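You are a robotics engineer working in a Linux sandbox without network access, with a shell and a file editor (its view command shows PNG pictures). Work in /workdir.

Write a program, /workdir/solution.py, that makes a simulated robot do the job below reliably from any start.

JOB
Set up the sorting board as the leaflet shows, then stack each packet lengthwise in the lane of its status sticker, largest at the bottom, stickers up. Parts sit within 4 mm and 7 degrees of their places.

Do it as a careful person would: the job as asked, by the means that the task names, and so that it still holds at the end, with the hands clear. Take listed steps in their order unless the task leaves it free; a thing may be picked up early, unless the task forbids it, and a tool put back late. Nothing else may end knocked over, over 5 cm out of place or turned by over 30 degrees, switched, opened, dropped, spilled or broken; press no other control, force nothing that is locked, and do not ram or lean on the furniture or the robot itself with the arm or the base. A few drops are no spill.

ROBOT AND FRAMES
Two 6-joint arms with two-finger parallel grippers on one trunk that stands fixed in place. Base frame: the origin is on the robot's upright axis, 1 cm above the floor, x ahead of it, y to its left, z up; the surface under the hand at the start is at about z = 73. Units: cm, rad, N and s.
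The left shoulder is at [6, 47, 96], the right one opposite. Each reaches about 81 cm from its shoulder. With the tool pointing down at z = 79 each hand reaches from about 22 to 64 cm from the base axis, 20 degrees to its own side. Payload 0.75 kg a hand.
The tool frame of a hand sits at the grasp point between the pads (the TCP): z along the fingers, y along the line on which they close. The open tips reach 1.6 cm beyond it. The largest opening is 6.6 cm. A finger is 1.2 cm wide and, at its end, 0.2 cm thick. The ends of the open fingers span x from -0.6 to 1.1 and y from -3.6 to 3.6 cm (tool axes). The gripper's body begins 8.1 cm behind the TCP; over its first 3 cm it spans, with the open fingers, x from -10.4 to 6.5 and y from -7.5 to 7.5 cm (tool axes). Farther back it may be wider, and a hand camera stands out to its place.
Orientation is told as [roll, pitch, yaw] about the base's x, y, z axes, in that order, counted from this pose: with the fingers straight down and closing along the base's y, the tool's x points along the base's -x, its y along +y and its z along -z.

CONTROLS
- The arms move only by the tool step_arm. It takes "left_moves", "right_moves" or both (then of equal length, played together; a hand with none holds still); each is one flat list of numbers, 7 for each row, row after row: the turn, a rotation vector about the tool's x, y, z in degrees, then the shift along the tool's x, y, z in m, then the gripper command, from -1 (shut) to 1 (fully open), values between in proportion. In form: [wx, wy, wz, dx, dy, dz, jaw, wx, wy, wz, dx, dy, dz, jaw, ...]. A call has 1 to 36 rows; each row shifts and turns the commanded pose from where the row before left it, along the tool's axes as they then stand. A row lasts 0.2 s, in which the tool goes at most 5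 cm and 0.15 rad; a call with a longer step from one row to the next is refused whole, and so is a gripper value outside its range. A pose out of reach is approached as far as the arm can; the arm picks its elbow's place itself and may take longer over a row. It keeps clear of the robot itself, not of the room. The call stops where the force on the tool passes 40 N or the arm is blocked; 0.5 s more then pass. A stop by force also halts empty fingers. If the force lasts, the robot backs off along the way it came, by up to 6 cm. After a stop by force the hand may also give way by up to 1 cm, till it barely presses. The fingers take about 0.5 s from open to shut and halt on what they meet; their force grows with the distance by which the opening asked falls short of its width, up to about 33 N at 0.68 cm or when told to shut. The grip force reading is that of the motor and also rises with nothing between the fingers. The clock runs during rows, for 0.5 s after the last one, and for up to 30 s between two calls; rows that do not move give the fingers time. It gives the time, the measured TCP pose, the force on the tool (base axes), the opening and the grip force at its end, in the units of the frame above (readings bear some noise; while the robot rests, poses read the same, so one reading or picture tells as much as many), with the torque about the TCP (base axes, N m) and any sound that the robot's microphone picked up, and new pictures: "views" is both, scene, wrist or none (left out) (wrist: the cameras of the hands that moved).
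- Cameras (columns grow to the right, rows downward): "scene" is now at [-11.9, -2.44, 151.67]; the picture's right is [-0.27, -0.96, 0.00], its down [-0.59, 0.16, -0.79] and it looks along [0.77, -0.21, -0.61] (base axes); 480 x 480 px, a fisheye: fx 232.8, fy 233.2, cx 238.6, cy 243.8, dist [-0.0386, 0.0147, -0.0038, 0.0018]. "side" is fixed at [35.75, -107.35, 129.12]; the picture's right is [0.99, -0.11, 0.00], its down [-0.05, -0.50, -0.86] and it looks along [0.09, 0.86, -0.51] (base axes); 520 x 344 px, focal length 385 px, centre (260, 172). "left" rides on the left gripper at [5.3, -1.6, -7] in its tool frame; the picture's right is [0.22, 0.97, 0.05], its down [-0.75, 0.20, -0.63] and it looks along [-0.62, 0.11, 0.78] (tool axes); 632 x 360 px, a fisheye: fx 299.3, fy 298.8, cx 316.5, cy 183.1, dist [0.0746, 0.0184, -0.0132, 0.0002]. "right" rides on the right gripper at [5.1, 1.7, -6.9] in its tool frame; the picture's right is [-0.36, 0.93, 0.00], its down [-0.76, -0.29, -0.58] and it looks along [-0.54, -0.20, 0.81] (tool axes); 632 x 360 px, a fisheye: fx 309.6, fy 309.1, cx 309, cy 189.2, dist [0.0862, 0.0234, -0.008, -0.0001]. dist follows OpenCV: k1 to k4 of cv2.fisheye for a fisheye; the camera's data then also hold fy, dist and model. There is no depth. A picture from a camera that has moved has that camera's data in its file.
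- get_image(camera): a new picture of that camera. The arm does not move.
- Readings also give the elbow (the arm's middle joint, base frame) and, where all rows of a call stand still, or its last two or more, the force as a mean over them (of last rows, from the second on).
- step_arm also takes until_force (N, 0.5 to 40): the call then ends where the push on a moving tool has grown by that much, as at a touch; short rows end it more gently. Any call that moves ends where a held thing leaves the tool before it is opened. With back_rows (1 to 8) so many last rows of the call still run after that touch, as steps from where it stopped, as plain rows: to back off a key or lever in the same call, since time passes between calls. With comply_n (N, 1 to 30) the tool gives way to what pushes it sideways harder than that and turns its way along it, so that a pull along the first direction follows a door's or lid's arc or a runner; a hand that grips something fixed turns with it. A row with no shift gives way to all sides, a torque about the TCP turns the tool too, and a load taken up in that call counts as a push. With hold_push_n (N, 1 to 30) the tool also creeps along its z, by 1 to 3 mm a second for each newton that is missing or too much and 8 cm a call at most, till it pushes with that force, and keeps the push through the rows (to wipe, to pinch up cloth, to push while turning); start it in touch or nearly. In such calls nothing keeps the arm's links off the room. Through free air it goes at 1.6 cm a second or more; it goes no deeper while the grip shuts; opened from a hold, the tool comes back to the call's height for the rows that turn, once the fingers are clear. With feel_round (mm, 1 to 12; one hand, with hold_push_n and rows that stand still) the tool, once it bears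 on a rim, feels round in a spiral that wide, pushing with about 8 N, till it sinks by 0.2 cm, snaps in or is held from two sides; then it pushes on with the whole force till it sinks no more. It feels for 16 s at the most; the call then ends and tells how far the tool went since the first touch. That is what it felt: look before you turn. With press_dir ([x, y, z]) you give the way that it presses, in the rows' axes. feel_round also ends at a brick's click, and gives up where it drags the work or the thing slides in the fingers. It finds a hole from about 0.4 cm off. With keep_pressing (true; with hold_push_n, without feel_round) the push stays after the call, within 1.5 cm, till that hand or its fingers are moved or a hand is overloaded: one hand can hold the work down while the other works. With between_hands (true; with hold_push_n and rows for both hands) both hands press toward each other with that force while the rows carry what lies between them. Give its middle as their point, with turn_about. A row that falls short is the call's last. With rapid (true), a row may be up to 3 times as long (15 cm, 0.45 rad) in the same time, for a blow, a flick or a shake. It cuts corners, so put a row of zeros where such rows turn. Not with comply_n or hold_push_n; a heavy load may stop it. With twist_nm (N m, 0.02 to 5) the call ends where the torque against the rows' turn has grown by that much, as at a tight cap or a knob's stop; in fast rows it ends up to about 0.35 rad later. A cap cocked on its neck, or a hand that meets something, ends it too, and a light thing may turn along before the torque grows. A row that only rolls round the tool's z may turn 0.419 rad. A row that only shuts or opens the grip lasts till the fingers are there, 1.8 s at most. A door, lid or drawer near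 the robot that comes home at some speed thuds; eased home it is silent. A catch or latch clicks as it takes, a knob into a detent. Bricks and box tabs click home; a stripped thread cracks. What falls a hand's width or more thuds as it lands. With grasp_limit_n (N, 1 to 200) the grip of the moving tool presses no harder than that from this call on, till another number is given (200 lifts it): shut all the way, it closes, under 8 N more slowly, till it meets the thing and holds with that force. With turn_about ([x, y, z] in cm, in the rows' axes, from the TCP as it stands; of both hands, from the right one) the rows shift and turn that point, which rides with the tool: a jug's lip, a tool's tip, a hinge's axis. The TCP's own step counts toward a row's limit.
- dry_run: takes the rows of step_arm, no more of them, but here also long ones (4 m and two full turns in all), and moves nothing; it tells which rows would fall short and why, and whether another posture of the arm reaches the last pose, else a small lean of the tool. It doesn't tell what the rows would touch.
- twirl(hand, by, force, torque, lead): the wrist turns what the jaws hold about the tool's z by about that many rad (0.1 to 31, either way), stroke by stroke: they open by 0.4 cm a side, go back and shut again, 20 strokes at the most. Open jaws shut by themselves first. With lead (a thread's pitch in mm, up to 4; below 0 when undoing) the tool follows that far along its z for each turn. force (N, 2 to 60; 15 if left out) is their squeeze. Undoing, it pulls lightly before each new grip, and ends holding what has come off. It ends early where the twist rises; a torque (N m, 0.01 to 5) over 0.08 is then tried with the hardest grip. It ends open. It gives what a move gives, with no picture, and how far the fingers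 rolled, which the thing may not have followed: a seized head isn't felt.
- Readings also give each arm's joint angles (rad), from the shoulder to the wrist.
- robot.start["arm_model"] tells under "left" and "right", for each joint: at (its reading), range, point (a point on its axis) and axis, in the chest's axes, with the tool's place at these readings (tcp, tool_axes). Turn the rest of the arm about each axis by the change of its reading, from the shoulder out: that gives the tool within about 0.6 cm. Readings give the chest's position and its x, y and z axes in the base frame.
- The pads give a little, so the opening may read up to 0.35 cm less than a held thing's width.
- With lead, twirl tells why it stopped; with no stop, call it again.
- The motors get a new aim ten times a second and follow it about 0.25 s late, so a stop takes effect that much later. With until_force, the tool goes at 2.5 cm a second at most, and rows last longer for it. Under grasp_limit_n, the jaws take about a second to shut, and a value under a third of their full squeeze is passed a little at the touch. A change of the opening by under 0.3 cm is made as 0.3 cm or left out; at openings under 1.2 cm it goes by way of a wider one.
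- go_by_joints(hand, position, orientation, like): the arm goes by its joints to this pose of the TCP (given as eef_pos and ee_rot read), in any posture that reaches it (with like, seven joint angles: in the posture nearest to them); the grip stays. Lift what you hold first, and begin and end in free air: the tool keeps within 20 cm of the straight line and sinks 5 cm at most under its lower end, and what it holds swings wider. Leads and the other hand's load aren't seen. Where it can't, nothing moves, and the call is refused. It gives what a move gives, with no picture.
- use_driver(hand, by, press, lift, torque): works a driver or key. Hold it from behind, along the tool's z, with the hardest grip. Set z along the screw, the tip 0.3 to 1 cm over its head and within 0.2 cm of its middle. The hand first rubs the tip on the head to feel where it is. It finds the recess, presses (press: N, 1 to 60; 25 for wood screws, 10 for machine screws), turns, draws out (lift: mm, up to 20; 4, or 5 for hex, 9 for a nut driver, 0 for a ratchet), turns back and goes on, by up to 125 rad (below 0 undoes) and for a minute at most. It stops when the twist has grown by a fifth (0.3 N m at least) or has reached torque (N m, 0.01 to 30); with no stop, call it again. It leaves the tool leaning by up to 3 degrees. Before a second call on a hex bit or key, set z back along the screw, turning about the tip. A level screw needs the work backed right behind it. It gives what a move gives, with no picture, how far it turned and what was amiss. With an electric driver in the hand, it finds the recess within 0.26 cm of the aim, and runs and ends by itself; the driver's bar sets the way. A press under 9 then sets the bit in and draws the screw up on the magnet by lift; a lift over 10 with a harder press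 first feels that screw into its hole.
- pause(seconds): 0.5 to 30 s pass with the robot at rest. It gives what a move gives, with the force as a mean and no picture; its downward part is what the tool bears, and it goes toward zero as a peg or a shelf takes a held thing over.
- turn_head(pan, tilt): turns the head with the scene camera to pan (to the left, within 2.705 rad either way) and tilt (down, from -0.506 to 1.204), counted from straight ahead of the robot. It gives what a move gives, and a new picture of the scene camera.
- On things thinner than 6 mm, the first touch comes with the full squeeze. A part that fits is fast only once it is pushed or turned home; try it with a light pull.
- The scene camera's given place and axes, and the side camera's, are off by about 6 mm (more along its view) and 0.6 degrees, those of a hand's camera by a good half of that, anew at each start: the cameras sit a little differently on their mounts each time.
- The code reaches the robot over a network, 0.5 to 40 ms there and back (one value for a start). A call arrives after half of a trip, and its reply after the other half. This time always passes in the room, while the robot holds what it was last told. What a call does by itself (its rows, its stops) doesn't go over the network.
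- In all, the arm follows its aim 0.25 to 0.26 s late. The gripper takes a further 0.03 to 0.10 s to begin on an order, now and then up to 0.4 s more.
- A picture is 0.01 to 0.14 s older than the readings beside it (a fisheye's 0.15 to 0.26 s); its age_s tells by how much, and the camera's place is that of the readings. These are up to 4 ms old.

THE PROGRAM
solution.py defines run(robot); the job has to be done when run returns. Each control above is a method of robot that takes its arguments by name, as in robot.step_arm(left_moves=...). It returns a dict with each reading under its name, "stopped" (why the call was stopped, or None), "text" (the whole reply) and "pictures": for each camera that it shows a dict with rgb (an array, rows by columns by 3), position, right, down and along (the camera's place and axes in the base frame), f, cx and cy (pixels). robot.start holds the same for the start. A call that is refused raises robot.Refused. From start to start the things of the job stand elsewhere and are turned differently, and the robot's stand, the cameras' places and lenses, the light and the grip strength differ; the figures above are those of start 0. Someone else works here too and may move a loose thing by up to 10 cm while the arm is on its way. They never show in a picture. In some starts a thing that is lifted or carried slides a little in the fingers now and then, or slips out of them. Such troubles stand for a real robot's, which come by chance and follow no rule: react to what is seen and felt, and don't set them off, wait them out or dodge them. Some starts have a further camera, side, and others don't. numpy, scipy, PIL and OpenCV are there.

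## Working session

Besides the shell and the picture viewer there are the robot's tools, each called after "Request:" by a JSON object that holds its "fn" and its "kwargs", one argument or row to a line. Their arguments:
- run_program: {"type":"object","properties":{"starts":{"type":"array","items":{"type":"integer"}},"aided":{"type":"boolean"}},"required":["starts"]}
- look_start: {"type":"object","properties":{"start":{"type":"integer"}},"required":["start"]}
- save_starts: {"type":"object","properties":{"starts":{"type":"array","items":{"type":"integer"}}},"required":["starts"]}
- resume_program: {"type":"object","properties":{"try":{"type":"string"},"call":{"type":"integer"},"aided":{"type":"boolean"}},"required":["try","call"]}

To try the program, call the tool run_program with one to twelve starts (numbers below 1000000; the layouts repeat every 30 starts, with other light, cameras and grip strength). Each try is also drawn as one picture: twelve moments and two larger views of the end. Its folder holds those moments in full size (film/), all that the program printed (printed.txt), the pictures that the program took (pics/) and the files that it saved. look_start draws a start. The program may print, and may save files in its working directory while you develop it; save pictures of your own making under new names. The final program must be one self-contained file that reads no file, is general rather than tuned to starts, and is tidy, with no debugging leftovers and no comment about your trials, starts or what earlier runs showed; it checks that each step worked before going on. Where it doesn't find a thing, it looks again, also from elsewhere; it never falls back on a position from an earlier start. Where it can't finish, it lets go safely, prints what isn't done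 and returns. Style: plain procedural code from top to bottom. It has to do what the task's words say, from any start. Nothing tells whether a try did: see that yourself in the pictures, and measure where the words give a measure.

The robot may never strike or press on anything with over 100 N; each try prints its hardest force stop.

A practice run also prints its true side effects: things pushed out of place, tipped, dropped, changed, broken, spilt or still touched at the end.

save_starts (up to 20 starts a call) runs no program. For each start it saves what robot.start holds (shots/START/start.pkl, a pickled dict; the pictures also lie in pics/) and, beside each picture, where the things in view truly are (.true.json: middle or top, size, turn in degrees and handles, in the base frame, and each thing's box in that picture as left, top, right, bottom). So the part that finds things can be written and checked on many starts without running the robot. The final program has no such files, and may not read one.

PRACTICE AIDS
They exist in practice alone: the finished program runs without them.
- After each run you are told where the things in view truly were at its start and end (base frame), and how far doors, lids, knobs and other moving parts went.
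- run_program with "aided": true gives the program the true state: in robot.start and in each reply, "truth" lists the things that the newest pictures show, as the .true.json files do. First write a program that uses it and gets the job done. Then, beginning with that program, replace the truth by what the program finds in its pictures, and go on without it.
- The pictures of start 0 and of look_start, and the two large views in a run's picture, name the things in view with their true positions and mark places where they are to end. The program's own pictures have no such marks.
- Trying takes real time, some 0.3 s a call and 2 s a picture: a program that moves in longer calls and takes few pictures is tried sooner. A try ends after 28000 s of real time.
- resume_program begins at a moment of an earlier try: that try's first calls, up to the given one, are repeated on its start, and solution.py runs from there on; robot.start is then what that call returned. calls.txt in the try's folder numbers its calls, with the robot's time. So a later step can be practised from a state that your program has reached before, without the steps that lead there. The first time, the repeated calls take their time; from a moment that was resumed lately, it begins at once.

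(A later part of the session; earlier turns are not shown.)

```bash
cd /workdir && cat src/25_models.py src/27_parts.py src/30_arm.py src/40_motion.py
```

```text
# ---------------------------------------------------------------- the kit
# All sizes are those of a kit of scale 1. The board's frame lies in the middle of its floor,
# x along the lanes and away from the signs, y to the left.

LANES = (15.0, 5.0, -5.0, -15.0)
SLOTS = (10.0, 0.0, -10.0, -20.0)
PLATE, RAIL_TOP, POCKET_X, POCKET_TOP = 0.85, 1.95, -9.87, 1.37
BOARD_BOXES = ([block(-10.65, 9.2, -21.5, 21.5, -PLATE, 0), block(-8, 8, 20.02, 20.6, 0, 4.1)]
               + [block(8 * s, 9.2 * s, -21.5, 21.5, 0, RAIL_TOP) for s in (1, -1)]
               + [block(-10.5, -9.2, y - 3.58, y + 3.58, 0, POCKET_TOP) for y in LANES])
# Outlines of the lane numbers: the lane's y, then x and y of each corner in 0.01 cm.
NUMERALS = (
    (15, [169, 23, 126, 90, 108, 105, 74, 101, 112, 34, 105, 23, -114, 23, -124, 31, -124, 102, -133, 109, -164,
          108, -170, 101, -169, -115, -159, -123, -135, -123, -125, -116, -124, -54, -109, -43, 165, -41, 171,
          -21]),
    (5, [159, 70, 144, 90, 121, 106, 92, 116, 81, 112, 79, 57, 117, 31, 125, -5, 119, -25, 105, -39, 70, -45, 48,
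          -38, 27, -23, -33, 46, -91, 101, -130, 121, -167, 120, -173, 111, -170, -111, -162, -116, -133, -116,
          -121, -110, -121, 29, -115, 39, -96, 32, -21, -55, 29, -98, 70, -110, 92, -110, 126, -100, 155, -74, 172,
          -28, 174, 20]),
    (-5, [172, 27, 162, 64, 148, 88, 124, 108, 91, 117, 84, 110, 81, 64, 116, 36, 124, 16, 124, -9, 110, -31, 81,
          -43, 52, -36, 32, -11, 26, 35, -14, 39, -21, 32, -24, -8, -36, -35, -62, -50, -93, -48, -112, -33, -123,
          -6, -118, 32, -75, 70, -79, 117, -93, 124, -131, 106, -158, 76, -171, 34, -171, -28, -165, -54, -149, -84,
          -128, -103, -105, -112, -62, -115, -35, -105, -16, -88, 5, -50, 46, -98, 71, -106, 100, -106, 131, -95,
          158, -68, 172, -21]),
    (-15, [97, -24, -46, -24, -54, -10, -51, 67, -46, 72, -30, 67, 85, -8]),
    (-15, [171, -21, 162, -8, -40, 125, -56, 131, -90, 131, -99, 125, -99, -18, -111, -26, -165, -28, -170, -34,
          -170, -79, -160, -88, -108, -89, -99, -99, -96, -130, -60, -134, -53, -126, -53, -98, -41, -88, 165, -86,
          171, -78]),
)


def board_edges():
    edges = []
    for lane, outline in NUMERALS:
        points = np.pad(np.reshape(outline, (-1, 2)) / 100, ((0, 0), (0, 1))) + lane * Y
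        edges += [line(a, b, np.cross(b - a, Z)) for a, b in zip(points, np.roll(points, -1, 0))]
    for s in (1, -1):
        inner, outer = 7.99 * s, 9.195 * s
        for y in SLOTS:
            edges += [line((inner, y + 0.7, 0), (inner, y + 9.3, 0), (-s, 0, -1), 0.45)]
            edges += [line((x, y + 0.7, RAIL_TOP), (x, y + 9.3, RAIL_TOP), step=0.45) for x in (inner, outer)]
            edges += [line((8.15 * s, y + 0.39 * e, RAIL_TOP), (8.85 * s, y + 0.39 * e, RAIL_TOP), e * Y, 0.2)
                      for e in (1, -1)]
        for y in (21.49, -21.49):
            edges += [line((inner, y, RAIL_TOP), (outer, y, RAIL_TOP))]
            edges += [line((x, y, 0.2), (x, y, 1.8)) for x in (inner, outer)]
        edges += [line((inner, y, 2.2), (inner, y, 3.9)) for y in (20.02, 20.6)]
    edges += [line((-7, 20.02, 0), (7, 20.02, 0), (0, -1, -1), 0.45), line((-7, -21.42, 0), (7, -21.42, 0), step=0.6)]
    edges += [line((-7.5, y, 4.1), (7.5, y, 4.1), step=0.6) for y in (20.02, 20.6)]
    edges += [line((-10.65, -21, -0.6), (-10.65, 21, -0.6), (-1, 0, -1), 1.0)]
    edges += [line((-9.2, y - 1, 0), (-9.2, y + 1, 0), (-1, 0, -1)) for y in SLOTS[:3]]
    for y in LANES:
        for x, z, brighter in ((-10.5, 0.02, -X - Z), (-10.5, POCKET_TOP, X + Z), (-9.26, POCKET_TOP, -X)):
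            edges += [line((x, y - 3.3, z), (x, y + 3.3, z), brighter, 0.45)]
        for e in (1, -1):
            edges += [line((-10.4, y + 3.58 * e, 0), (-9.4, y + 3.58 * e, 0), (0, e, -1)),
                      line((-10.5, y + 3.58 * e, 0.1), (-10.5, y + 3.58 * e, 1.3))]
    return np.concatenate(edges)


BOARD_EDGES = board_edges()
COLOURS = ("yellow", "blue", "green", "red")
PLAIN, BROWN = 4, 5
# Width, length and height of each packet, and the skew in degrees of its label and of its sticker.
PACKETS = {"large": {"yellow": (5.5, 13.4, 4.2, 1.0, -2.0), "blue": (5.3, 12.8, 4.6, -0.8, 0.9),
                     "green": (5.6, 12.5, 4.4, -1.7, 3.2), "red": (5.4, 13.1, 4.8, -0.5, -0.4)},
           "medium": {"yellow": (4.9, 10.4, 3.4, 0.9, -1.9), "green": (5.0, 9.5, 3.6, -1.7, 3.0),
                      "red": (4.8, 10.1, 4.0, 1.3, -3.3)},
           "small": {"yellow": (4.3, 7.5, 2.6, 0.7, -0.6), "blue": (4.1, 7.0, 3.0, -1.4, 1.1),
                     "green": (4.4, 6.6, 2.8, -1.2, 0.5), "red": (4.2, 7.2, 3.2, 0.3, -0.6)}}
SIGN_SIZE, DIVIDER_SIZE = (0.5, 6.4, 5.8), (2.4, 17.7, 5.0)
FOOT_LENGTH, FOOT_TOP, SHEET, RACK_PLATE = 15.2, 0.15, 0.3, 0.5
FACES_DOWN = [np.eye(3)] + [turn(a * DEG) for a in (90 * Y, -90 * Y, 180 * Y, 90 * X, -90 * X)]


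# A part's frame lies in the middle of its underside, with y along its length. Its skin has one
# row for each sample: place (3), outward normal (3), paint, and a weight that is negative for
# samples beside the part, where that paint should not be seen.

def outline(x, y0, y1, z, inside=0):
    """Edges of a level rectangle whose inside is brighter (1), darker (-1) or either (0)."""
    points = np.array([(-x, y0, z), (x, y0, z), (x, y1, z), (-x, y1, z)])
    return [line(a, b, inside * np.cross(Z, b - a), 0.3) for a, b in zip(points, np.roll(points, -1, 0))]


def box_edges(size):
    x, y, z = np.array(size) * [0.5, 0.5, 1]
    uprights = [line((a, b, 0), (a, b, z), step=0.3) for a in (x, -x) for b in (y, -y)]
    return outline(x, -y, y, 0) + outline(x, -y, y, z) + uprights


def box_skin(size, paint):
    rows, half = [], np.array(size) / 2
    for normal in (X, Y, Z, -X, -Y, -Z):
        span = np.maximum(half - 0.8, 0) * (normal == 0)
        for offset in itertools.product(*(np.linspace(-s, s, int(s / 0.55) + 1) for s in span)):
            place = offset + half * (normal + Z)
            if paint(place, normal) is not None:
                rows.append([*place, *normal, paint(place, normal), 1 if paint(place, normal) < PLAIN else 0.4])
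                outward = np.sign(offset) * np.isclose(np.abs(offset), span)
                if outward.any() and paint(place, normal) != PLAIN:
                    rows.append([*(place + 1.4 * outward), *normal, paint(place, normal), -0.8 * rows[-1][-1]])
    return np.array(rows)


def make_part(name, kind, colour, size, shown, edges, skin):
    """A part is a box of some size; its rounded corners show the edges of a box that is a little smaller."""
    return {"name": name, "kind": kind, "colour": colour, "size": np.array(size), "rests": FACES_DOWN,
            "boxes": [(pose(size[2] / 2 * Z), np.array(size))], "opaque": [(pose(shown[2] / 2 * Z), np.array(shown))],
            "edges": np.concatenate(edges), "skin": skin, "T": None, "lost_at": None, "seat": None, "step": None,
            "tries": 0}


def make_packet(grade, colour):
    (width, length, height, label_skew, sticker_skew), code = PACKETS[grade][colour], COLOURS.index(colour)
    size, label, sticker = (width, length, height), length / 2 - 0.47, min(length / 2 - 0.47, 3.66)

    def paint(place, normal):
        if normal[2] > 0:
            return code if place[1] < 0.5 + sticker - length / 2 else PLAIN if place[1] > 0 else BROWN
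        return BROWN if normal[1] == 0 else code if abs(place[0]) < 1.4 and place[2] < height - 1.6 else None

    def patch(middle, span, skew, inside):
        rows = np.concatenate(outline(width / 2 - 0.375, -span / 2, span / 2, height - 0.1, inside))
        return (rows.reshape(-1, 3) @ turn(skew * DEG * Z).T).reshape(-1, 9) + middle * np.eye(9)[1]

    shown = np.subtract(size, 0.13)
    edges = box_edges(shown) + [patch((length - label) / 2 - 0.38, label, label_skew, 1),
                                patch((sticker - length) / 2 + 0.5, sticker, sticker_skew, 0)]
    return make_part(f"{grade} {colour} packet", "packet", colour, size, shown, edges, box_skin(size, paint))


def make_sign(colour):
    skin, shown = box_skin(SIGN_SIZE, lambda place, normal: COLOURS.index(colour)), (0.5, 6.3, 5.7)
    return make_part(f"{colour} sign", "sign", colour, SIGN_SIZE, shown, box_edges(shown), skin)


def make_divider(number):
    x, y, z = np.array(DIVIDER_SIZE) * [0.5, 0.5, 1]
    edges = (outline(x, -FOOT_LENGTH / 2, FOOT_LENGTH / 2, FOOT_TOP / 2) + outline(0.12, 0.5 - y, y - 0.5, z, 1)
             + [line((0, end, 0.3), (0, end, z - 0.5), step=0.6) for end in (y, -y)])
    part = make_part(f"divider {number}", "divider", None, DIVIDER_SIZE, DIVIDER_SIZE, edges, np.zeros((0, 8)))
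    lying = np.pi / 2 + np.arctan((x - SHEET / 2) / z)
    part.update(opaque=[], rests=[np.eye(3), turn(lying * Y), turn(-lying * Y)],
                boxes=[block(-SHEET / 2, SHEET / 2, -y, y, 0, z),
                       block(-x, x, -FOOT_LENGTH / 2, FOOT_LENGTH / 2, 0, FOOT_TOP)])
    return part


def make_parts():
    return ([make_packet(grade, colour) for grade in PACKETS for colour in PACKETS[grade]]
            + [make_sign(colour) for colour in COLOURS] + [make_divider(i + 1) for i in range(len(SLOTS))])


# ---------------------------------------------------------------- arm kinematics

HANDS = ("left", "right")
SIDE = {"left": 1, "right": -1}
OTHER = {"left": "right", "right": "left"}
JOINT_AXES = np.array([Z, Y, Y, Z, Y, Z])
LINKS = np.array([[0, 0, 0], [5.955, 0, 30], [0, 0, 20], [0, 0, 10], [0, 0, 10.48], [0, 0, 9.5]])
JOINT_LOW = np.array([-1.7, -1.0, 0.4, -2.0, 0.2, -3.0])
JOINT_HIGH = np.array([1.7, 1.2, 2.7, 2.0, 2.15, 3.0])
JOINT_SPARE = np.array([0.02, 0.025, 0.08, 0.05, 0.05, 0.08])
FINGERS_DOWN = np.diag([-1.0, 1.0, -1.0])
WIDE = 6.6


def shoulder(hand):
    return np.array([6.0, 47.0 * SIDE[hand], 96.0])


def chain(hand, q):
    """Tool pose, and a point and the direction of each joint's axis."""
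    place, axes, points, directions = shoulder(hand), np.eye(3), [], []
    for axis, angle, link in zip(JOINT_AXES, q, LINKS):
        points.append(place)
        directions.append(axes @ axis)
        axes = axes @ turn(axis * angle)
        place = place + axes @ link
    return pose(place, axes), np.array(points), np.array(directions)


def solve(hand, T):
    """Joint angles (elbow up) for one or many tool poses."""
    wrist = T[..., :3, 3] - 19.98 * T[..., :3, 2] - shoulder(hand)
    upper, crank = np.hypot(5.955, 30), np.arctan2(5.955, 30)
    bend = np.arccos(np.clip(((wrist ** 2).sum(-1) - upper ** 2 - 900) / (60 * upper), -1, 0.99))
    waist = np.arctan2(wrist[..., 1], wrist[..., 0])
    lift = (np.arctan2(np.hypot(wrist[..., 0], wrist[..., 1]), wrist[..., 2])
            - np.arctan2(30 * np.sin(bend), upper + 30 * np.cos(bend)) - crank)
    forearm = turns(Z, waist) @ turns(Y, lift + bend + crank)
    M = np.swapaxes(forearm, -1, -2) @ T[..., :3, :3]
    return np.stack([waist, lift, bend + crank, np.arctan2(M[..., 1, 2], M[..., 0, 2]),
                     np.arccos(np.clip(M[..., 2, 2], -1, 1)), np.arctan2(M[..., 2, 1], -M[..., 2, 0])], -1)


def reachable(arm, T, spare=0.0):
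    q = solve(arm["hand"], T) - arm["offsets"]
    return ((q > JOINT_LOW + spare * JOINT_SPARE) & (q < JOINT_HIGH - spare * JOINT_SPARE)).all(-1)


def lag(q, direction):
    """Where the joints rest relative to their aims after moving in a direction (0: mid-friction)."""
    elbow, forearm = 30.6 * np.sin(q[1] + 0.196), 30 * np.sin(q[1] + q[2])
    lever = elbow + 0.55 * forearm
    middle = np.array([0, 0.555 * lever + 4.1, 0.265 * forearm - 0.7, 0, 0, 0])
    friction = np.array([3.5, 0.335 * lever + 8.7, 0.095 * forearm + 4.8, 3.2, 4.0, 3.4])
    return (middle - direction * friction) / 1000


# ---------------------------------------------------------------- the gripper's shape
# Sections of a finger: z, x from and to, y from and to (counted outward from the opening).
FINGER = ((1.6, -0.17, 0.81, 0, 0.22), (-2.6, -1.66, 1.68, 0.41, 2.05), (-3.6, -2.0, 2.45, 0.5, 2.45),
          (-4.4, -2.3, 2.85, 0.58, 2.8), (-5.4, -2.5, 2.8, 0.68, 3.0), (-8.1, -2.0, 2.0, 0.7, 3.3))
TIP, PINCH = np.array([0.32, 0, 1.6]), np.array([0.32, 0, 1.25])


def frustum(a, b, side=1, outward=0.0):
    return np.array([(s[1 + i], side * (outward + s[3 + j]), s[0]) for i in (0, 1) for j in (0, 1) for s in (a, b)])


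def finger_pieces(opening, sections=FINGER):
    return np.array([frustum(a, b, side, opening / 2) for a, b in zip(sections, sections[1:]) for side in (1, -1)])


def body_boxes(arm):
    """In the tool's frame: the fingers' rail, the wrist, the bracket, the camera and its stalk."""
    x, y, z = arm["camera"][:3, 3]
    return [block(-2.4, 2.4, -7.5, 7.5, -10.8, -7.5), block(-3.2, 3.2, -3.8, 3.8, -22, -10.8),
            block(-10.4, -2.4, -2.8, 2.8, -14, -8.3), (arm["camera"] @ pose(-0.8 * Z), np.array([2.2, 1.7, 1.7])),
            block(2, x, y - 0.5, y + 0.5, z - 1.5, z)]


def gripper_pieces(arm, opening):
    return np.concatenate([finger_pieces(opening), [corners(box) for box in body_boxes(arm)]])


def gripper_boxes(arm, opening):
    slices = finger_pieces(opening, list(np.linspace(FINGER[0], FINGER[1], 5)) + list(FINGER[2:]))
    return [block(*np.c_[piece.min(0), piece.max(0)].ravel()) for piece in slices] + body_boxes(arm)


def finger_edges(opening):
    edges = []
    for s in (1, -1):
        y = s * opening / 2
        edges += [line((-0.17, y, 1.6), (-1.8, y + 0.45 * s, -3), -X, 0.2),
                  line((-0.17, y, 1.6), (0.81, y, 1.6), Z, 0.1),
                  line((0.81, y + 0.22 * s, 1.6), (1.54, y + 1.78 * s, -2), s * Y, 0.2)]
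    return np.concatenate(edges)


def blank_out(view, pieces, spare):
    """Marks the picture of convex pieces as not to be used."""
    share = np.linspace(0, 1, 5)[:, None, None]
    for piece in pieces:
        points = np.concatenate([piece + share * (piece[np.arange(8) ^ bit] - piece) for bit in (1, 2, 4)])
        cv2.fillConvexPoly(view["free"], cv2.convexHull(project(view, points.reshape(-1, 3)).astype(np.int32)), 0)
    view["free"] = cv2.erode(view["free"], np.ones((2 * spare + 1,) * 2))


# ---------------------------------------------------------------- moving

def read_pose(world, hand):
    reading = world["reading"]
    return pose(reading[hand + "_eef_pos"],
                Rotation.from_euler("xyz", reading[hand + "_ee_rot"]).as_matrix() @ FINGERS_DOWN)


def make_arm(world, hand):
    lens = make_view(world["reading"]["pictures"][hand])
    camera = inverse(read_pose(world, hand)) @ lens["T"]
    return {"hand": hand, "offsets": np.zeros(6), "mounted": camera, "camera": camera, "lens": lens,
            "aim": read_pose(world, hand), "aim_known": False, "jaw": WIDE, "held": None, "grip": None, "width": 0,
            "white": np.ones(3), "miss": np.zeros(6)}


def joints(world, arm):
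    return solve(arm["hand"], read_pose(world, arm["hand"])) + arm["offsets"]


def tool(world, arm):
    return chain(arm["hand"], joints(world, arm))[0]


def opening(world, arm):
    return world["reading"][arm["hand"] + "_opening"]


def is_borne(world, arm):
    """Whether something pushes the hand up by more than the joints' friction can explain."""
    return world["reading"][arm["hand"] + "_wrist_force"][2] > 7.5


def reset_aim(world, arm):
    """In free air: gives the arm a known commanded pose, where it stands."""
    q = joints(world, arm) - arm["offsets"]
    aim = chain(arm["hand"], q - lag(q, 0))[0]
    angles = Rotation.from_matrix(aim[:3, :3] @ FINGERS_DOWN).as_euler("xyz")
    try:
        world["reading"] = world["robot"].go_by_joints(
            hand=arm["hand"], position=aim[:3, 3].tolist(), orientation=angles.tolist(),
            like=list(world["reading"][arm["hand"] + "_joint angles"]))
    except world["robot"].Refused:
        return
    arm.update(aim=aim, aim_known=not world["reading"]["stopped"])


def play(world, arm, aims, rest=0, **options):
    """Sends commanded poses as rows, which count in tenths of a millimetre. Tells whether they ran to their end."""
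    hand, jaw, rows = arm["hand"], float(np.clip(2 * arm["jaw"] / WIDE - 1, -1, 1)), []
    for aim in aims:
        first, whole = arm["aim"], twist_between(arm["aim"], aim)
        count = int(max(np.linalg.norm(whole[:3]) / 4.8, np.linalg.norm(whole[3:]) / 0.145)) + 1
        for i in range(1, count + 1):
            step = inverse(arm["aim"]) @ twisted(first, whole * i / count)
            degrees, shift = np.round(turn_of(step) / DEG, 2), np.round(step[:3, 3], 2)
            rows.append([*degrees.tolist(), *(shift / 100).tolist(), jaw])
            arm["aim"] = arm["aim"] @ pose(shift, turn(degrees * DEG))
    rows += [[0, 0, 0, 0, 0, 0, jaw]] * rest
    for i in range(0, len(rows), 36):
        world["reading"] = world["robot"].step_arm(**{hand + "_moves": sum(rows[i:i + 36], [])}, **options)
        if world["reading"]["stopped"]:
            arm["aim"], arm["aim_known"] = read_pose(world, hand), False
            return False
    return True


def follow(world, arm, path, free=True):
    """Moves through true joint angles, aiming ahead of each joint by its friction. Tells whether it got there.

    In free air, what each joint then misses corrects the next moves.
    """
    before, aims, direction = joints(world, arm) - arm["offsets"], [], np.zeros(6)
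    standing = solve(arm["hand"], arm["aim"]) - before
    for q in np.array(path) - arm["offsets"]:
        moving = np.abs(q - before) > 0.0008
        direction = np.where(moving, np.sign(q - before), direction)
        lead = -lag(q, direction) - arm["miss"]
        if not aims and len(path) > 1:
            aims.append(before + 0.2 * standing + 0.8 * lead)
        aims.append(q + lead)
        before = np.where(moving, q, before)
    if not play(world, arm, [chain(arm["hand"], q)[0] for q in aims], 1):
        return False
    if free:
        if is_borne(world, arm) and tool(world, arm)[2, 3] > chain(arm["hand"], path[-1])[0][2, 3] + 0.3:
            return False
        arm["miss"] += 0.3 * np.abs(direction) * np.clip(joints(world, arm) - path[-1], -0.012, 0.012)
    return True


def straight(arm, first, last, step):
    whole = twist_between(first, last)
    count = int(max(np.linalg.norm(whole[:3]), 20 * np.linalg.norm(whole[3:])) / step) + 1
    path = solve(arm["hand"], np.array([twisted(first, whole * (i + 1) / count) for i in range(count)]))
    return list(np.clip(path, JOINT_LOW - 0.08 + arm["offsets"], JOINT_HIGH + 0.015 + arm["offsets"]))


def glide(world, arm, goals, step, free=True):
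    """Moves in straight lines through tool poses, in rows of about that length."""
    stops = [tool(world, arm), *goals]
    return follow(world, arm, [q for a, b in zip(stops, goals) for q in straight(arm, a, b, step)], free)


def settle(world, arm, goal, points, tolerance, tries=4):
    """Nudges the joints until points of the tool lie within a tolerance (x, y, z) of their goal."""
    for attempt in range(tries + 1):
        q = joints(world, arm)
        T, pivots, axes = chain(arm["hand"], q)
        error = (apply(goal, points) - apply(T, points)) / tolerance
        if np.abs(error).max() < 1 or attempt == tries:
            return np.abs(error).max() < 2.5
        rate = (np.cross(axes[:, None], apply(T, points) - pivots[:, None]) / tolerance).reshape(6, -1)
        if not follow(world, arm, [q + np.linalg.solve(rate @ rate.T + np.eye(6) / 0.012 ** 2, rate @ error.ravel())]):
            return False


def set_jaws(world, arm, width, **options):
    arm["jaw"] = width
    return play(world, arm, [], 2, **options)


def load_pieces(world, arm, width):
    """The gripper with what it holds, in the tool's frame."""
    boxes = placed(arm["held"]["boxes"], arm["grip"], world["scale"]) if arm["held"] else []
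    return np.concatenate([gripper_pieces(arm, width)] + [corners(b)[None] for b in boxes])


def arm_boxes(world, arm):
    T, points, _ = chain(arm["hand"], joints(world, arm))
    boxes = placed([block(-3, 7, -6, 6, -8, 1.6), block(-10.4, 7, -7.5, 7.5, -15, -8), block(-4, 4, -4, 4, -24, -15)],
                   T, 1)
    for a, b in ((points[1], points[2]), (points[2], points[4])):
        along = unit(b - a)
        across = unit(np.cross(Z, points[4] - points[1]))
        boxes.append((pose((a + b) / 2, np.c_[along, across, np.cross(along, across)]), np.array([38.0, 10, 10])))
    return boxes + (placed(arm["held"]["boxes"], T @ arm["grip"], world["scale"]) if arm["held"] else [])


def kit_boxes(world, without=None):
    boxes = placed(BOARD_BOXES, world["board"], world["scale"]) + world["leaflet"]
    for part in world["parts"]:
        if part is not without and part["T"] is not None:
            boxes += placed(part["boxes"], part["T"], world["scale"])
    return boxes


def table_height(world):
    return world["board"][2, 3] - PLATE * world["scale"]


def obstacles(world, without=None):
    """The kit, the signs' racks, the table and the robot's own platform."""
    clutter = 0 if world["surveyed"] else 8
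    return (kit_boxes(world, without) + world["racks"]
            + [block(10, 120, -120, 120, 60, table_height(world) + clutter), block(-30, 17, -62, 62, 70, 85)])


def route(world, arm, goal):
    """A path in the joints to the goal: the direct one, or the lowest raised one that keeps clear."""
    hand, first, last = arm["hand"], joints(world, arm), solve(arm["hand"], goal)
    boxes = obstacles(world, arm["held"]) + arm_boxes(world, world["arms"][OTHER[hand]])
    pieces = load_pieces(world, arm, max(opening(world, arm), arm["jaw"]))
    options = []
    for rise, fold in ((0, 0), (0.05, 0), (0.1, 0), (0.16, 0), (0.25, 0), (0.35, 0.15), (0.55, 0.3), (0.8, 0.6)):
        stops = [first, last]
        if rise:
            stops[1:1] = [q + [0, -rise, fold, 0, min(rise - fold, 2.05 - q[4]), 0] for q in stops]
        path = [first]
        for a, b in zip(stops, stops[1:]):
            poses = [chain(hand, a + (b - a) * s)[0] for s in np.linspace(0, 1, 5)]
            steps = np.array([twist_between(A, B) for A, B in zip(poses, poses[1:])])
            count = int(np.maximum(np.linalg.norm(steps[:, :3], axis=1) / 2.2,
                                   np.linalg.norm(steps[:, 3:], axis=1) / 0.09).sum()) + 2
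            path += [a + (b - a) * s * s * (3 - 2 * s) for s in np.arange(1, count + 1) / count]
        clear = clearances(pieces, np.array([chain(hand, q)[0] for q in path]), boxes)
        options.append((clear.min(), -rise, path[1:]))
        if clear.min() > min(1.8, clear[0] - 0.15, clear[-1] - 0.15):
            return path[1:]
    return max(options, key=lambda option: option[:2])[2]


def travel(world, arm, goal):
    if not arm["aim_known"]:
        reset_aim(world, arm)
    return follow(world, arm, route(world, arm, goal))


def park(world, arm):
    goal = pose((32, 62 * SIDE[arm["hand"]], 104), FINGERS_DOWN)
    if np.linalg.norm(tool(world, arm)[:3, 3] - goal[:3, 3]) > 5:
        travel(world, arm, goal)
```

```bash
cd /workdir && cat src/50_calibrate.py src/60_find.py
```

```text
# ---------------------------------------------------------------- looking and calibrating

SIGHT = np.array([-0.37, 0, 0.93])


def hand_view(world, arm):
    view = make_view(world["robot"].get_image(camera=arm["hand"])["pictures"][arm["hand"]])
    view.update(hand=arm["hand"], read=joints(world, arm) - arm["offsets"], opening=opening(world, arm),
                paint=paints(view["rgb"], arm["white"]))
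    return locate_view(arm, view)


def locate_view(arm, view):
    view["T"], view["free"] = arm["camera"], np.ones_like(view["free"])
    blank_out(view, finger_pieces(view["opening"]), 3)
    view["T"] = chain(arm["hand"], view["read"] + arm["offsets"])[0] @ arm["camera"]
    return view


def head_view(world, pan, tilt):
    world["reading"] = world["robot"].turn_head(pan=pan, tilt=tilt)
    world["reading"] = world["robot"].pause(seconds=0.5)
    return make_view(world["robot"].get_image(camera="scene")["pictures"]["scene"])


def find_board(view):
    """Fits the board in a picture of the head: a bright floor between two dark rails."""
    x, y = np.meshgrid(np.arange(20, 95, 0.5), np.arange(-75, 75, 0.5), indexing="ij")
    grey = np.log(sample(view["rgb"], project(view, np.stack([x, y, 0 * x + 75], -1))).min(-1) + 10)
    a, b = np.meshgrid(np.arange(-20, 20.1, 0.5), np.arange(-26, 26.1, 0.5), indexing="ij")
    guesses = []
    for yaw in np.arange(-21, 22, 3) * DEG:
        along, across = np.abs(a * np.cos(yaw) + b * np.sin(yaw)), np.abs(b * np.cos(yaw) - a * np.sin(yaw))
        floor, rails = (along < 6.5) & (across < 20), (np.abs(along - 9) < 1) & (across < 21)
        score = cv2.filter2D(grey, -1, floor / floor.sum() - rails / rails.sum())
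        i = np.argmax(score)
        guesses.append((score.flat[i], pose((x.flat[i], y.flat[i], 74.5), turn(yaw * Z))))
    guesses.sort(key=lambda guess: -guess[0])
    modes = np.diag([0.8, 1.5, 0, 0, 0, 0.03, 0.035])[[0, 1, 5, 6]]
    fits = [fit_edges([view], BOARD_EDGES, T, 0.985, modes, BOARD_BOXES) for _, T in guesses[:3]]
    return max(fits, key=lambda fit: fit["support"])


def viewpoints(world, arm, targets, distances, count, lean):
    """Free tool poses in reach from which the hand's camera sees one of the targets past the fingers."""
    random, many = world["random"], 12 * count
    angles = random.uniform([-180, -lean, -0.7 * lean], [180, 0.5 * lean, 0.7 * lean], (many, 3))
    axes = Rotation.from_euler("ZYX", angles, degrees=True).as_matrix() @ FINGERS_DOWN
    ahead = arm["camera"][:3, 3] + random.uniform(*distances, (many, 1)) * SIGHT
    poses = pose(random.choice(targets, many) - np.einsum("nij,nj->ni", axes, ahead), axes)
    poses = poses[reachable(arm, poses, 2)][:2 * count]
    boxes = obstacles(world) + arm_boxes(world, world["arms"][OTHER[arm["hand"]]])
    return poses[clearances(gripper_pieces(arm, WIDE), poses, boxes) > 3][:count]


def imagined_view(arm, T):
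    return {**arm["lens"], "T": T @ arm["camera"]}


def in_order(world, arm, poses):
    """The poses as a short tour."""
    here, left, tour = joints(world, arm), list(poses), []
    while left:
        tour.append(left.pop(np.argmin(np.abs(solve(arm["hand"], np.array(left)) - here) @ [2, 1, 1, 1, 1, 1])))
        here = solve(arm["hand"], tour[-1])
    return tour


def fit_board_in_view(world, view, shift, angle, others=()):
    """Fits the board as if the hand, and not the board, were off by about that much."""
    board = world["board"]
    modes = modes_about(view["T"][:3, 3] + 5 * Z, board[:3, 3], np.diag([shift] * 3 + [angle] * 3))
    return fit_edges([view], BOARD_EDGES, board, world["scale"], modes, BOARD_BOXES, others)


def sighting(view, fit, floor):
    """A fit, kept as a pose relative to the camera with a weight for its errors."""
    spread = np.linalg.inv(fit["information"][:6, :6] / 4 + 1e-3 * np.eye(6))
    noise = modes_about(view["T"][:3, 3], fit["T"][:3, 3], np.diag(floor))
    axes = np.kron(np.eye(2), view["T"][:3, :3])
    return {"hand": view["hand"], "read": view["read"], "seen": inverse(view["T"]) @ fit["T"], "scale": fit["scale"],
            "weight": np.linalg.cholesky(np.linalg.inv(spread + noise.T @ noise)).T @ axes}


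def calibrate(world):
    """Solves for the board's pose and scale, the joints' offsets and the cameras' mounts."""
    spread = np.r_[2, 2, 1, 0.04, 0.03, ([0.012] * 3 + [0.06] * 3 + [0.4] * 3 + [0.005] * 3) * 2]
    first, first_scale = world["first_board"]

    def unpack(mix):
        x = mix * spread
        arms = {hand: (y[:6], twisted(world["arms"][hand]["mounted"], y[6:])) for hand, y in zip(HANDS, (x[5:17], x[17:]))}
        return twisted(first, np.r_[x[:3], 0, 0, x[3]]), first_scale + x[4], arms

    def errors(mix):
        board, scale, arms = unpack(mix)
        out = []
        for s in world["sightings"]:
            offsets, camera = arms[s["hand"]]
            expected = inverse(camera)
            if s["read"] is not None:
                expected = expected @ inverse(chain(s["hand"], s["read"] + offsets)[0]) @ board
                expected[:3, 3] *= s["scale"] / scale
            out.append(s["weight"] @ twist_between(s["seen"], expected))
        return np.array(out)

    mix = world["calibration"]
    for limit in (30, 8, 3, 3, 3):
        error = errors(mix)
        weight = np.repeat(1 / (1 + (error ** 2).sum(1) / limit ** 2), 6)
        rate = np.array([(errors(mix + 1e-4 * e) - error).ravel() / 1e-4 for e in np.eye(len(mix))])
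        mix = mix - np.linalg.solve((rate * weight) @ rate.T + np.eye(len(mix)), (rate * weight) @ error.ravel() + mix)
    world["calibration"] = mix
    world["board"], world["scale"], arms = unpack(mix)
    for hand in HANDS:
        world["arms"][hand]["offsets"], world["arms"][hand]["camera"] = arms[hand]
    return np.linalg.norm(errors(mix), axis=1)


def sight_fingers(world, arm, views):
    """Measures the camera's place in the hand on the open fingers, in the mean of some pictures."""
    mean = {**views[0], "T": arm["camera"], "read": None, "free": np.ones_like(views[0]["free"]),
            "rgb": np.mean([v["rgb"] for v in views], 0, np.float32)}
    fit = fit_edges([mean], finger_edges(WIDE), pose(), 1, 0.4 * np.eye(6)[:3])
    if fit["support"] > 0.6:
        world["sightings"] = [s for s in world["sightings"] if s["hand"] != arm["hand"] or s["read"] is not None]
        world["sightings"].append(sighting(mean, fit, [0.01] * 3 + [0.001] * 3))
        calibrate(world)
    arm["lens"].update(T=arm["camera"], free=np.ones_like(mean["free"]))
    blank_out(arm["lens"], finger_pieces(WIDE), 6)


def calibrate_arm(world, arm):
    """Looks at the board from postures that differ as much as they can. Gives the views."""
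    targets = apply(world["board"], [(-2, y, 0) for y in range(-15, 16, 3)])
    poses = viewpoints(world, arm, targets, (21, 34), 250, 45)
    postures = solve(arm["hand"], poses) * [2.5, 1, 1, 1.5, 1.5, 0.6]
    nearest = np.linalg.norm(postures - np.median(postures, 0), axis=1)
    index, nearest, views, good = nearest.argmin(), np.full(len(poses), np.inf), [], 0
    for _ in range(16):
        travel(world, arm, poses[index])
        views.append(hand_view(world, arm))
        if good < 2:
            sight_fingers(world, arm, views)
        view = locate_view(arm, views[-1])
        fit = fit_board_in_view(world, view, *((0.4, 0.02) if good > 2 else (0.9, 0.055)))
        if fit["support"] > 0.55 and fit["count"] > 150:
            world["sightings"].append(sighting(view, fit, [0.02] * 3 + [0.001] * 3))
            misfit = calibrate(world)
            good = sum(m < 5 for m, s in zip(misfit, world["sightings"]) if s["hand"] == arm["hand"]) - 1
        if good >= 9:
            break
        nearest = np.minimum(nearest, np.linalg.norm(postures - postures[index], axis=1))
        index = nearest.argmax()
    sight_fingers(world, arm, views)
    return views if good >= 5 else []


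def balance_white(world, arm, views):
    """Takes the board's floor for white, and reads the views' paints anew."""
    floor = apply(world["board"], [(x, y, 0) for x in range(-6, 7, 2) for y in range(-18, 17, 2)])
    seen = [sample(view["rgb"], project(view, floor))[in_sight(view, project(view, floor))] for view in views]
    arm["white"] = np.median(np.concatenate(seen), 0)
    for view in views:
        view["paint"] = paints(view["rgb"], arm["white"])


def survey(world, arm, spots, times, most):
    """Takes pictures until the hand's camera has seen each spot that many times."""
    poses, sees = viewpoints(world, arm, spots, (27, 40), 300, 30), []
    for T in poses:
        view = imagined_view(arm, T)
        ray = view["T"][:3, 3] - spots
        sees.append(in_sight(view, project(view, spots), 10) & (unit(ray)[:, 2] > 0.6))
    wanted, chosen, fresh = np.full(len(spots), float(times)), [], np.ones(len(poses))
    while len(poses) and len(chosen) < most and (np.dot(sees, wanted) * fresh).max() > 0.01 * len(spots):
        index = np.argmax(np.dot(sees, wanted ** 2) * fresh)
        chosen.append(poses[index])
        wanted = np.maximum(wanted - sees[index], 0)
        fresh *= np.linalg.norm((poses - poses[index])[:, :3] @ arm["camera"][:, 3], axis=1) > 7
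    views = []
    for T in in_order(world, arm, chosen):
        travel(world, arm, T)
        views.append(hand_view(world, arm))
    return views


def table_spots(world):
    return apply(world["board"], [(x, y, 2) for x in range(-30, 25, 3) for y in range(-57, 58, 3)
                                  if abs(y) > 20 or x < 10])


def survey_table(world):
    spots, views = table_spots(world), []
    for hand, arm in world["arms"].items():
        park(world, world["arms"][OTHER[hand]])
        views += survey(world, arm, spots[spots[:, 1] * SIDE[hand] > -2], 4, 12)
    return views


def get_bearings(world):
    """Finds the board and calibrates both arms on it. Gives the views, or none if that failed."""
    for arm in world["arms"].values():
        park(world, arm)
    for pan, tilt in ((0, 0.9), (0.3, 0.8), (-0.3, 1.0)):
        fit = find_board(head_view(world, pan, tilt))
        if fit["support"] > 0.4:
            break
    else:
        return []
    world["board"], world["scale"] = world["first_board"] = fit["T"], fit["scale"]
    world["leaflet"], views = placed(LEAFLET_BOXES, leaflet_behind(fit["T"] @ pose(-2.5 * X)), 1.3), []
    for arm in sorted(world["arms"].values(), key=lambda arm: -SIDE[arm["hand"]] * fit["T"][1, 3]):
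        taken = [locate_view(arm, view) for view in calibrate_arm(world, arm)]
        if not taken:
            return []
        balance_white(world, arm, taken)
        views += taken
        park(world, arm)
    return [locate_view(world["arms"][view["hand"]], view) for view in views]


def make_world(robot):
    world = {"robot": robot, "reading": robot.start, "board": pose((55, 0, 75)), "scale": 1.0, "parts": make_parts(),
             "leaflet": [], "racks": [], "table": None, "order": None, "surveyed": False, "sightings": [],
             "calibration": np.zeros(29), "random": np.random.default_rng(1)}
    world["arms"] = {hand: make_arm(world, hand) for hand in HANDS}
    return world


# ---------------------------------------------------------------- finding parts

CELL = 0.5


def paints(rgb, white):
    """The paint of each pixel, by its hue: an index into COLOURS, PLAIN or BROWN."""
    r, g, b = np.moveaxis(np.log(cv2.GaussianBlur(rgb, (0, 0), 0.8) * (white.mean() / white) + 8), -1, 0)
    hue, depth = np.arctan2(b - g, r - g) / DEG, np.hypot(r - g, b - g)
    out = np.full(hue.shape, PLAIN, np.uint8)
    for paint, low, high, least in ((BROWN, -85, -38, 0.17), (0, -100, -73.5, 0.52), (1, 110, 175, 0.3),
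                                    (2, -170, -115, 0.28), (3, -32, 25, 0.35)):
        out[(hue > low) & (hue < high) & (depth > least)] = paint
    return out


def gather_evidence(views, low, high):
    """For each cell of a block of space: the share of views that show each paint there, and the
    strength and doubled direction of the level edges on which the views agree."""
    x, y, levels = (np.arange(a, b, CELL) for a, b in zip(low, high))
    floor = np.stack(np.meshgrid(x, y, [0.0], indexing="ij"), -1)[:, :, 0]
    fine = (3 * len(y), 3 * len(x))
    votes = np.zeros((len(levels), len(x), len(y), 8), np.float32)
    relief = np.zeros((len(levels),) + fine[::-1], np.float32)
    for view in views:
        grey = np.log(view["rgb"].mean(2, np.float32) + 15)
        detail = np.tanh((cv2.GaussianBlur(grey, (0, 0), 0.8) - cv2.GaussianBlur(grey, (0, 0), 2.5)) / 0.05)
        for i, z in enumerate(levels):
            ray = view["T"][:3, 3] - floor - z * Z
            pixels = project(view, floor + z * Z).astype(np.float32)
            weight = np.float32(in_sight(view, pixels) * np.clip(unit(ray)[..., 2] - 0.45, 0, 0.35))
            votes[i] += np.eye(8, dtype=np.float32)[cv2.remap(view["paint"], pixels, None, 0)] * weight[..., None]
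            relief[i] += (cv2.remap(detail, cv2.resize(pixels, fine), None, cv2.INTER_LINEAR)
                          * cv2.resize(cv2.erode(weight, None), fine))
    for i in range(len(levels)):
        total = votes[i].sum(-1) + 0.1
        votes[i] /= total[..., None]
        dx, dy = np.gradient(cv2.GaussianBlur(relief[i] / cv2.resize(total + 0.3, fine), (0, 0), 0.7))
        tensor = cv2.GaussianBlur(np.dstack([dy * dy - dx * dx, -2 * dx * dy, dx * dx + dy * dy]), (0, 0), 1.5)
        votes[i, ..., 6:] = (tensor[..., :2] / (tensor[..., 2:] + 0.08 ** 2))[1::3, 1::3]
    return {"low": np.array(low), "cells": np.ascontiguousarray(votes.transpose(1, 2, 0, 3))}


def likeness(evidence, part, axes, places):
    """How well the evidence agrees with the part in each of many poses."""
    cells, edges, skin = evidence["cells"], part["edges"][::len(part["edges"]) // 70], part["skin"]

    def cells_of(rows):
        spots = np.tensordot(axes, rows[:, :3] * evidence["scale"], (2, 1)) + (places - evidence["low"])[..., None]
        return 8 * np.ravel_multi_index(np.moveaxis((spots / CELL + 0.5).astype(int), 1, 0), cells.shape[:3], "clip")

    index, (u, v) = cells_of(edges), np.moveaxis(np.tensordot(axes[:, :2], edges[:, 3:6], (2, 1)), 1, 0)
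    score = (cells.take(index + 6) * (u * u - v * v) + cells.take(index + 7) * 2 * u * v).mean(1)
    if not part["colour"]:
        return score
    upward = np.maximum(axes[:, 2] @ skin[:, 3:6].T, part["kind"] == "sign")
    weight = skin[:, 7] * np.maximum(upward + 0.4 * (skin[:, 7] > 0), 0)
    agreement = (cells.take(cells_of(skin) + skin[:, 6].astype(int)) * weight).sum(1)
    return 0.6 * score + agreement / np.maximum(weight, 0).sum(1)


def resting(world, part, axes):
    """How high the part's origin lies above its lowest corner, for one or many orientations."""
    points = np.concatenate([corners(box) for box in part["boxes"]]) * world["scale"]
    return -(axes[..., 2, :] @ points.T).min(-1)


def guess_poses(world, evidence, part, rests, rough):
    """Likely poses, best first: on the table, or (rough) also tilted and on top of other things."""
    random, cells, count = np.random.default_rng(2), evidence["cells"], 3000 if part["colour"] else 20000
    skin = part["skin"]
    rows = skin[(skin[:, 7] > 0) & (skin[:, 6] != PLAIN)] if part["colour"] else part["edges"]
    floor = table_height(world) + RACK_PLATE * (part["kind"] == "sign") / 2
    axes = Rotation.from_euler("z", random.uniform(-np.pi, np.pi, count)).as_matrix() @ random.choice(rests, count)
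    tilts = random.normal(size=(count, 3)) * [0.25, 0.25, 0] * rough * (random.random((count, 1)) < 0.6)
    axes = Rotation.from_rotvec(tilts).as_matrix() @ axes
    upward = axes[:, 2] @ rows[:, 3:6].T * (part["kind"] == "packet")
    anchor = rows[(upward + 0.3 * random.random(upward.shape)).argmax(1)]
    lever = np.einsum("nij,nj->ni", axes, anchor[:, :3] * world["scale"])
    channel = anchor[:, 6].astype(int) if part["colour"] else np.full(count, 6)
    places = np.zeros((count, 3))
    for c in np.unique(channel):
        chance = (evidence["open"] * (cells[..., c] if c < 6 else np.linalg.norm(cells[..., 6:], axis=-1)) ** 4).ravel()
        picks = np.searchsorted(np.cumsum(chance, dtype=float)[:-1], random.random((channel == c).sum()) * chance.sum())
        places[channel == c] = evidence["low"] + CELL * np.transpose(np.unravel_index(picks, cells.shape[:3]))
    places -= lever
    for stride, keep in ((1.0, 60), (0.7, 40), (0.5, 30), (0.3, 20), (0.2, 20), (0, 12)):
        lowest = floor + resting(world, part, axes)
        places[:, 2] = np.maximum(places[:, 2], lowest) if rough else lowest
        score = likeness(evidence, part, axes, places)
        best, left = [], np.argsort(-score)[:2000]
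        while len(best) < keep and len(left):
            best.append(left[0])
            apart = (np.linalg.norm(places[left] - places[left[0]], axis=1)
                     + np.linalg.norm(axes[left] - axes[left[0]], axis=1) @ [0, part["kind"] == "packet", 2])
            left = left[apart > 1.5]
        if not stride:
            return [(score[i], pose(places[i], axes[i])) for i in best]
        noise = random.normal(size=(len(best), 40, 6)) * stride * [1, 1, rough, 0.15 * rough, 0.15 * rough, 0.15]
        noise[:, 0] = 0
        places = np.repeat(places[best], 40, 0) + noise[..., :3].reshape(-1, 3)
        axes = Rotation.from_rotvec(noise[..., 3:].reshape(-1, 3)).as_matrix() @ np.repeat(axes[best], 40, 0)


def paint_match(world, views, part, T, others):
    """The share of the part's visible skin that shows the right paint."""
    skin, right, seen = part["skin"][part["skin"][:, 7] > 0], 0, 1e-6
    points = apply(T, skin[:, :3] * world["scale"])
    for view in views:
        pixels, eye = project(view, points), view["T"][:3, 3]
        facing = (unit(eye - points) * (skin[:, 3:6] @ T[:3, :3].T)).sum(1)
        weight = skin[:, 7] * np.maximum(facing - 0.1, 0) * in_sight(view, pixels) * ~hidden(eye, points, others)
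        right += weight @ (sample(view["paint"], pixels, cv2.INTER_NEAREST) == skin[:, 6])
        seen += weight.sum()
    return right / seen


def best_views(world, views, part, T, others, count=6):
    def worth(view):
        _, points, _, _, _ = edges_in_view(view, part["edges"][::5], T, world["scale"], part["opaque"], others)
        return len(points) / np.linalg.norm(view["T"][:3, 3] - T[:3, 3]) ** 1.5

    return sorted(views, key=worth, reverse=True)[:count]


def screens(world, part, T):
    """The opaque boxes that may hide some of a part in this pose."""
    boxes = placed(BOARD_BOXES[1:], world["board"], world["scale"])
    for other in world["parts"]:
        if other is not part and other["T"] is not None:
            boxes += placed(other["opaque"], other["T"], world["scale"])
    near = gaps(apply(T, CORNERS * 2 * part["size"])[None], boxes)[0] < 12
    return [box for box, keep in zip(boxes, near) if keep]


def fit_part(world, views, part, T, modes):
    """Fits a part's edges about a pose; "score" tells how well its edges and its paints agree."""
    others = screens(world, part, T)
    views = best_views(world, views, part, T, others)
    fit = fit_edges(views, part["edges"], T, world["scale"], modes, part["opaque"], others)
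    fit["paint"] = paint_match(world, views, part, fit["T"], others) if part["colour"] else 0.85
    fit["score"] = fit["support"] * fit["paint"] * (fit["count"] > 25)
    return fit


def is_vacant(world, part, T):
    core = apply(T, (CORNERS + Z / 2) * part["size"] * world["scale"])
    return gaps(core[None], kit_boxes(world, part)).min() > -0.9


def mark_open(world, evidence):
    """Notes which cells lie off all the things that are known."""
    shape = evidence["cells"].shape[:3]
    evidence.update(scale=world["scale"], open=np.ones(shape, bool))
    for box in kit_boxes(world):
        span = (corners((box[0], box[1] + 1.2)) - evidence["low"]) / CELL
        window = tuple(slice(*np.clip([int(a), int(b) + 2], 0, n)) for a, b, n in zip(span.min(0), span.max(0), shape))
        spots = evidence["low"] + CELL * np.moveaxis(np.mgrid[window], 0, -1)
        evidence["open"][window] &= (np.abs(apply(inverse(box[0]), spots)) > box[1] / 2 + [0.6, 0.6, 0.3]).any(-1)


def find_part(world, views, evidence, part, fallen=False):
    """The best fit of a part in the evidence, or None."""
    mark_open(world, evidence)
    guesses = guess_poses(world, evidence, part, part["rests"] if fallen else part["rests"][:1], fallen)
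    guesses = [guess for guess in guesses if is_vacant(world, part, guess[1])]
    tilt = 0.06 if fallen else 0.004
    fits = [{**fit_part(world, views, part, T, np.diag([0.3, 0.3, 0.2, tilt, tilt, 0.06])), "likeness": score}
            for score, T in guesses[:4] if score > max(0.25, 0.75 * guesses[0][0])]
    return max(fits, key=lambda fit: fit["score"], default=None)
```

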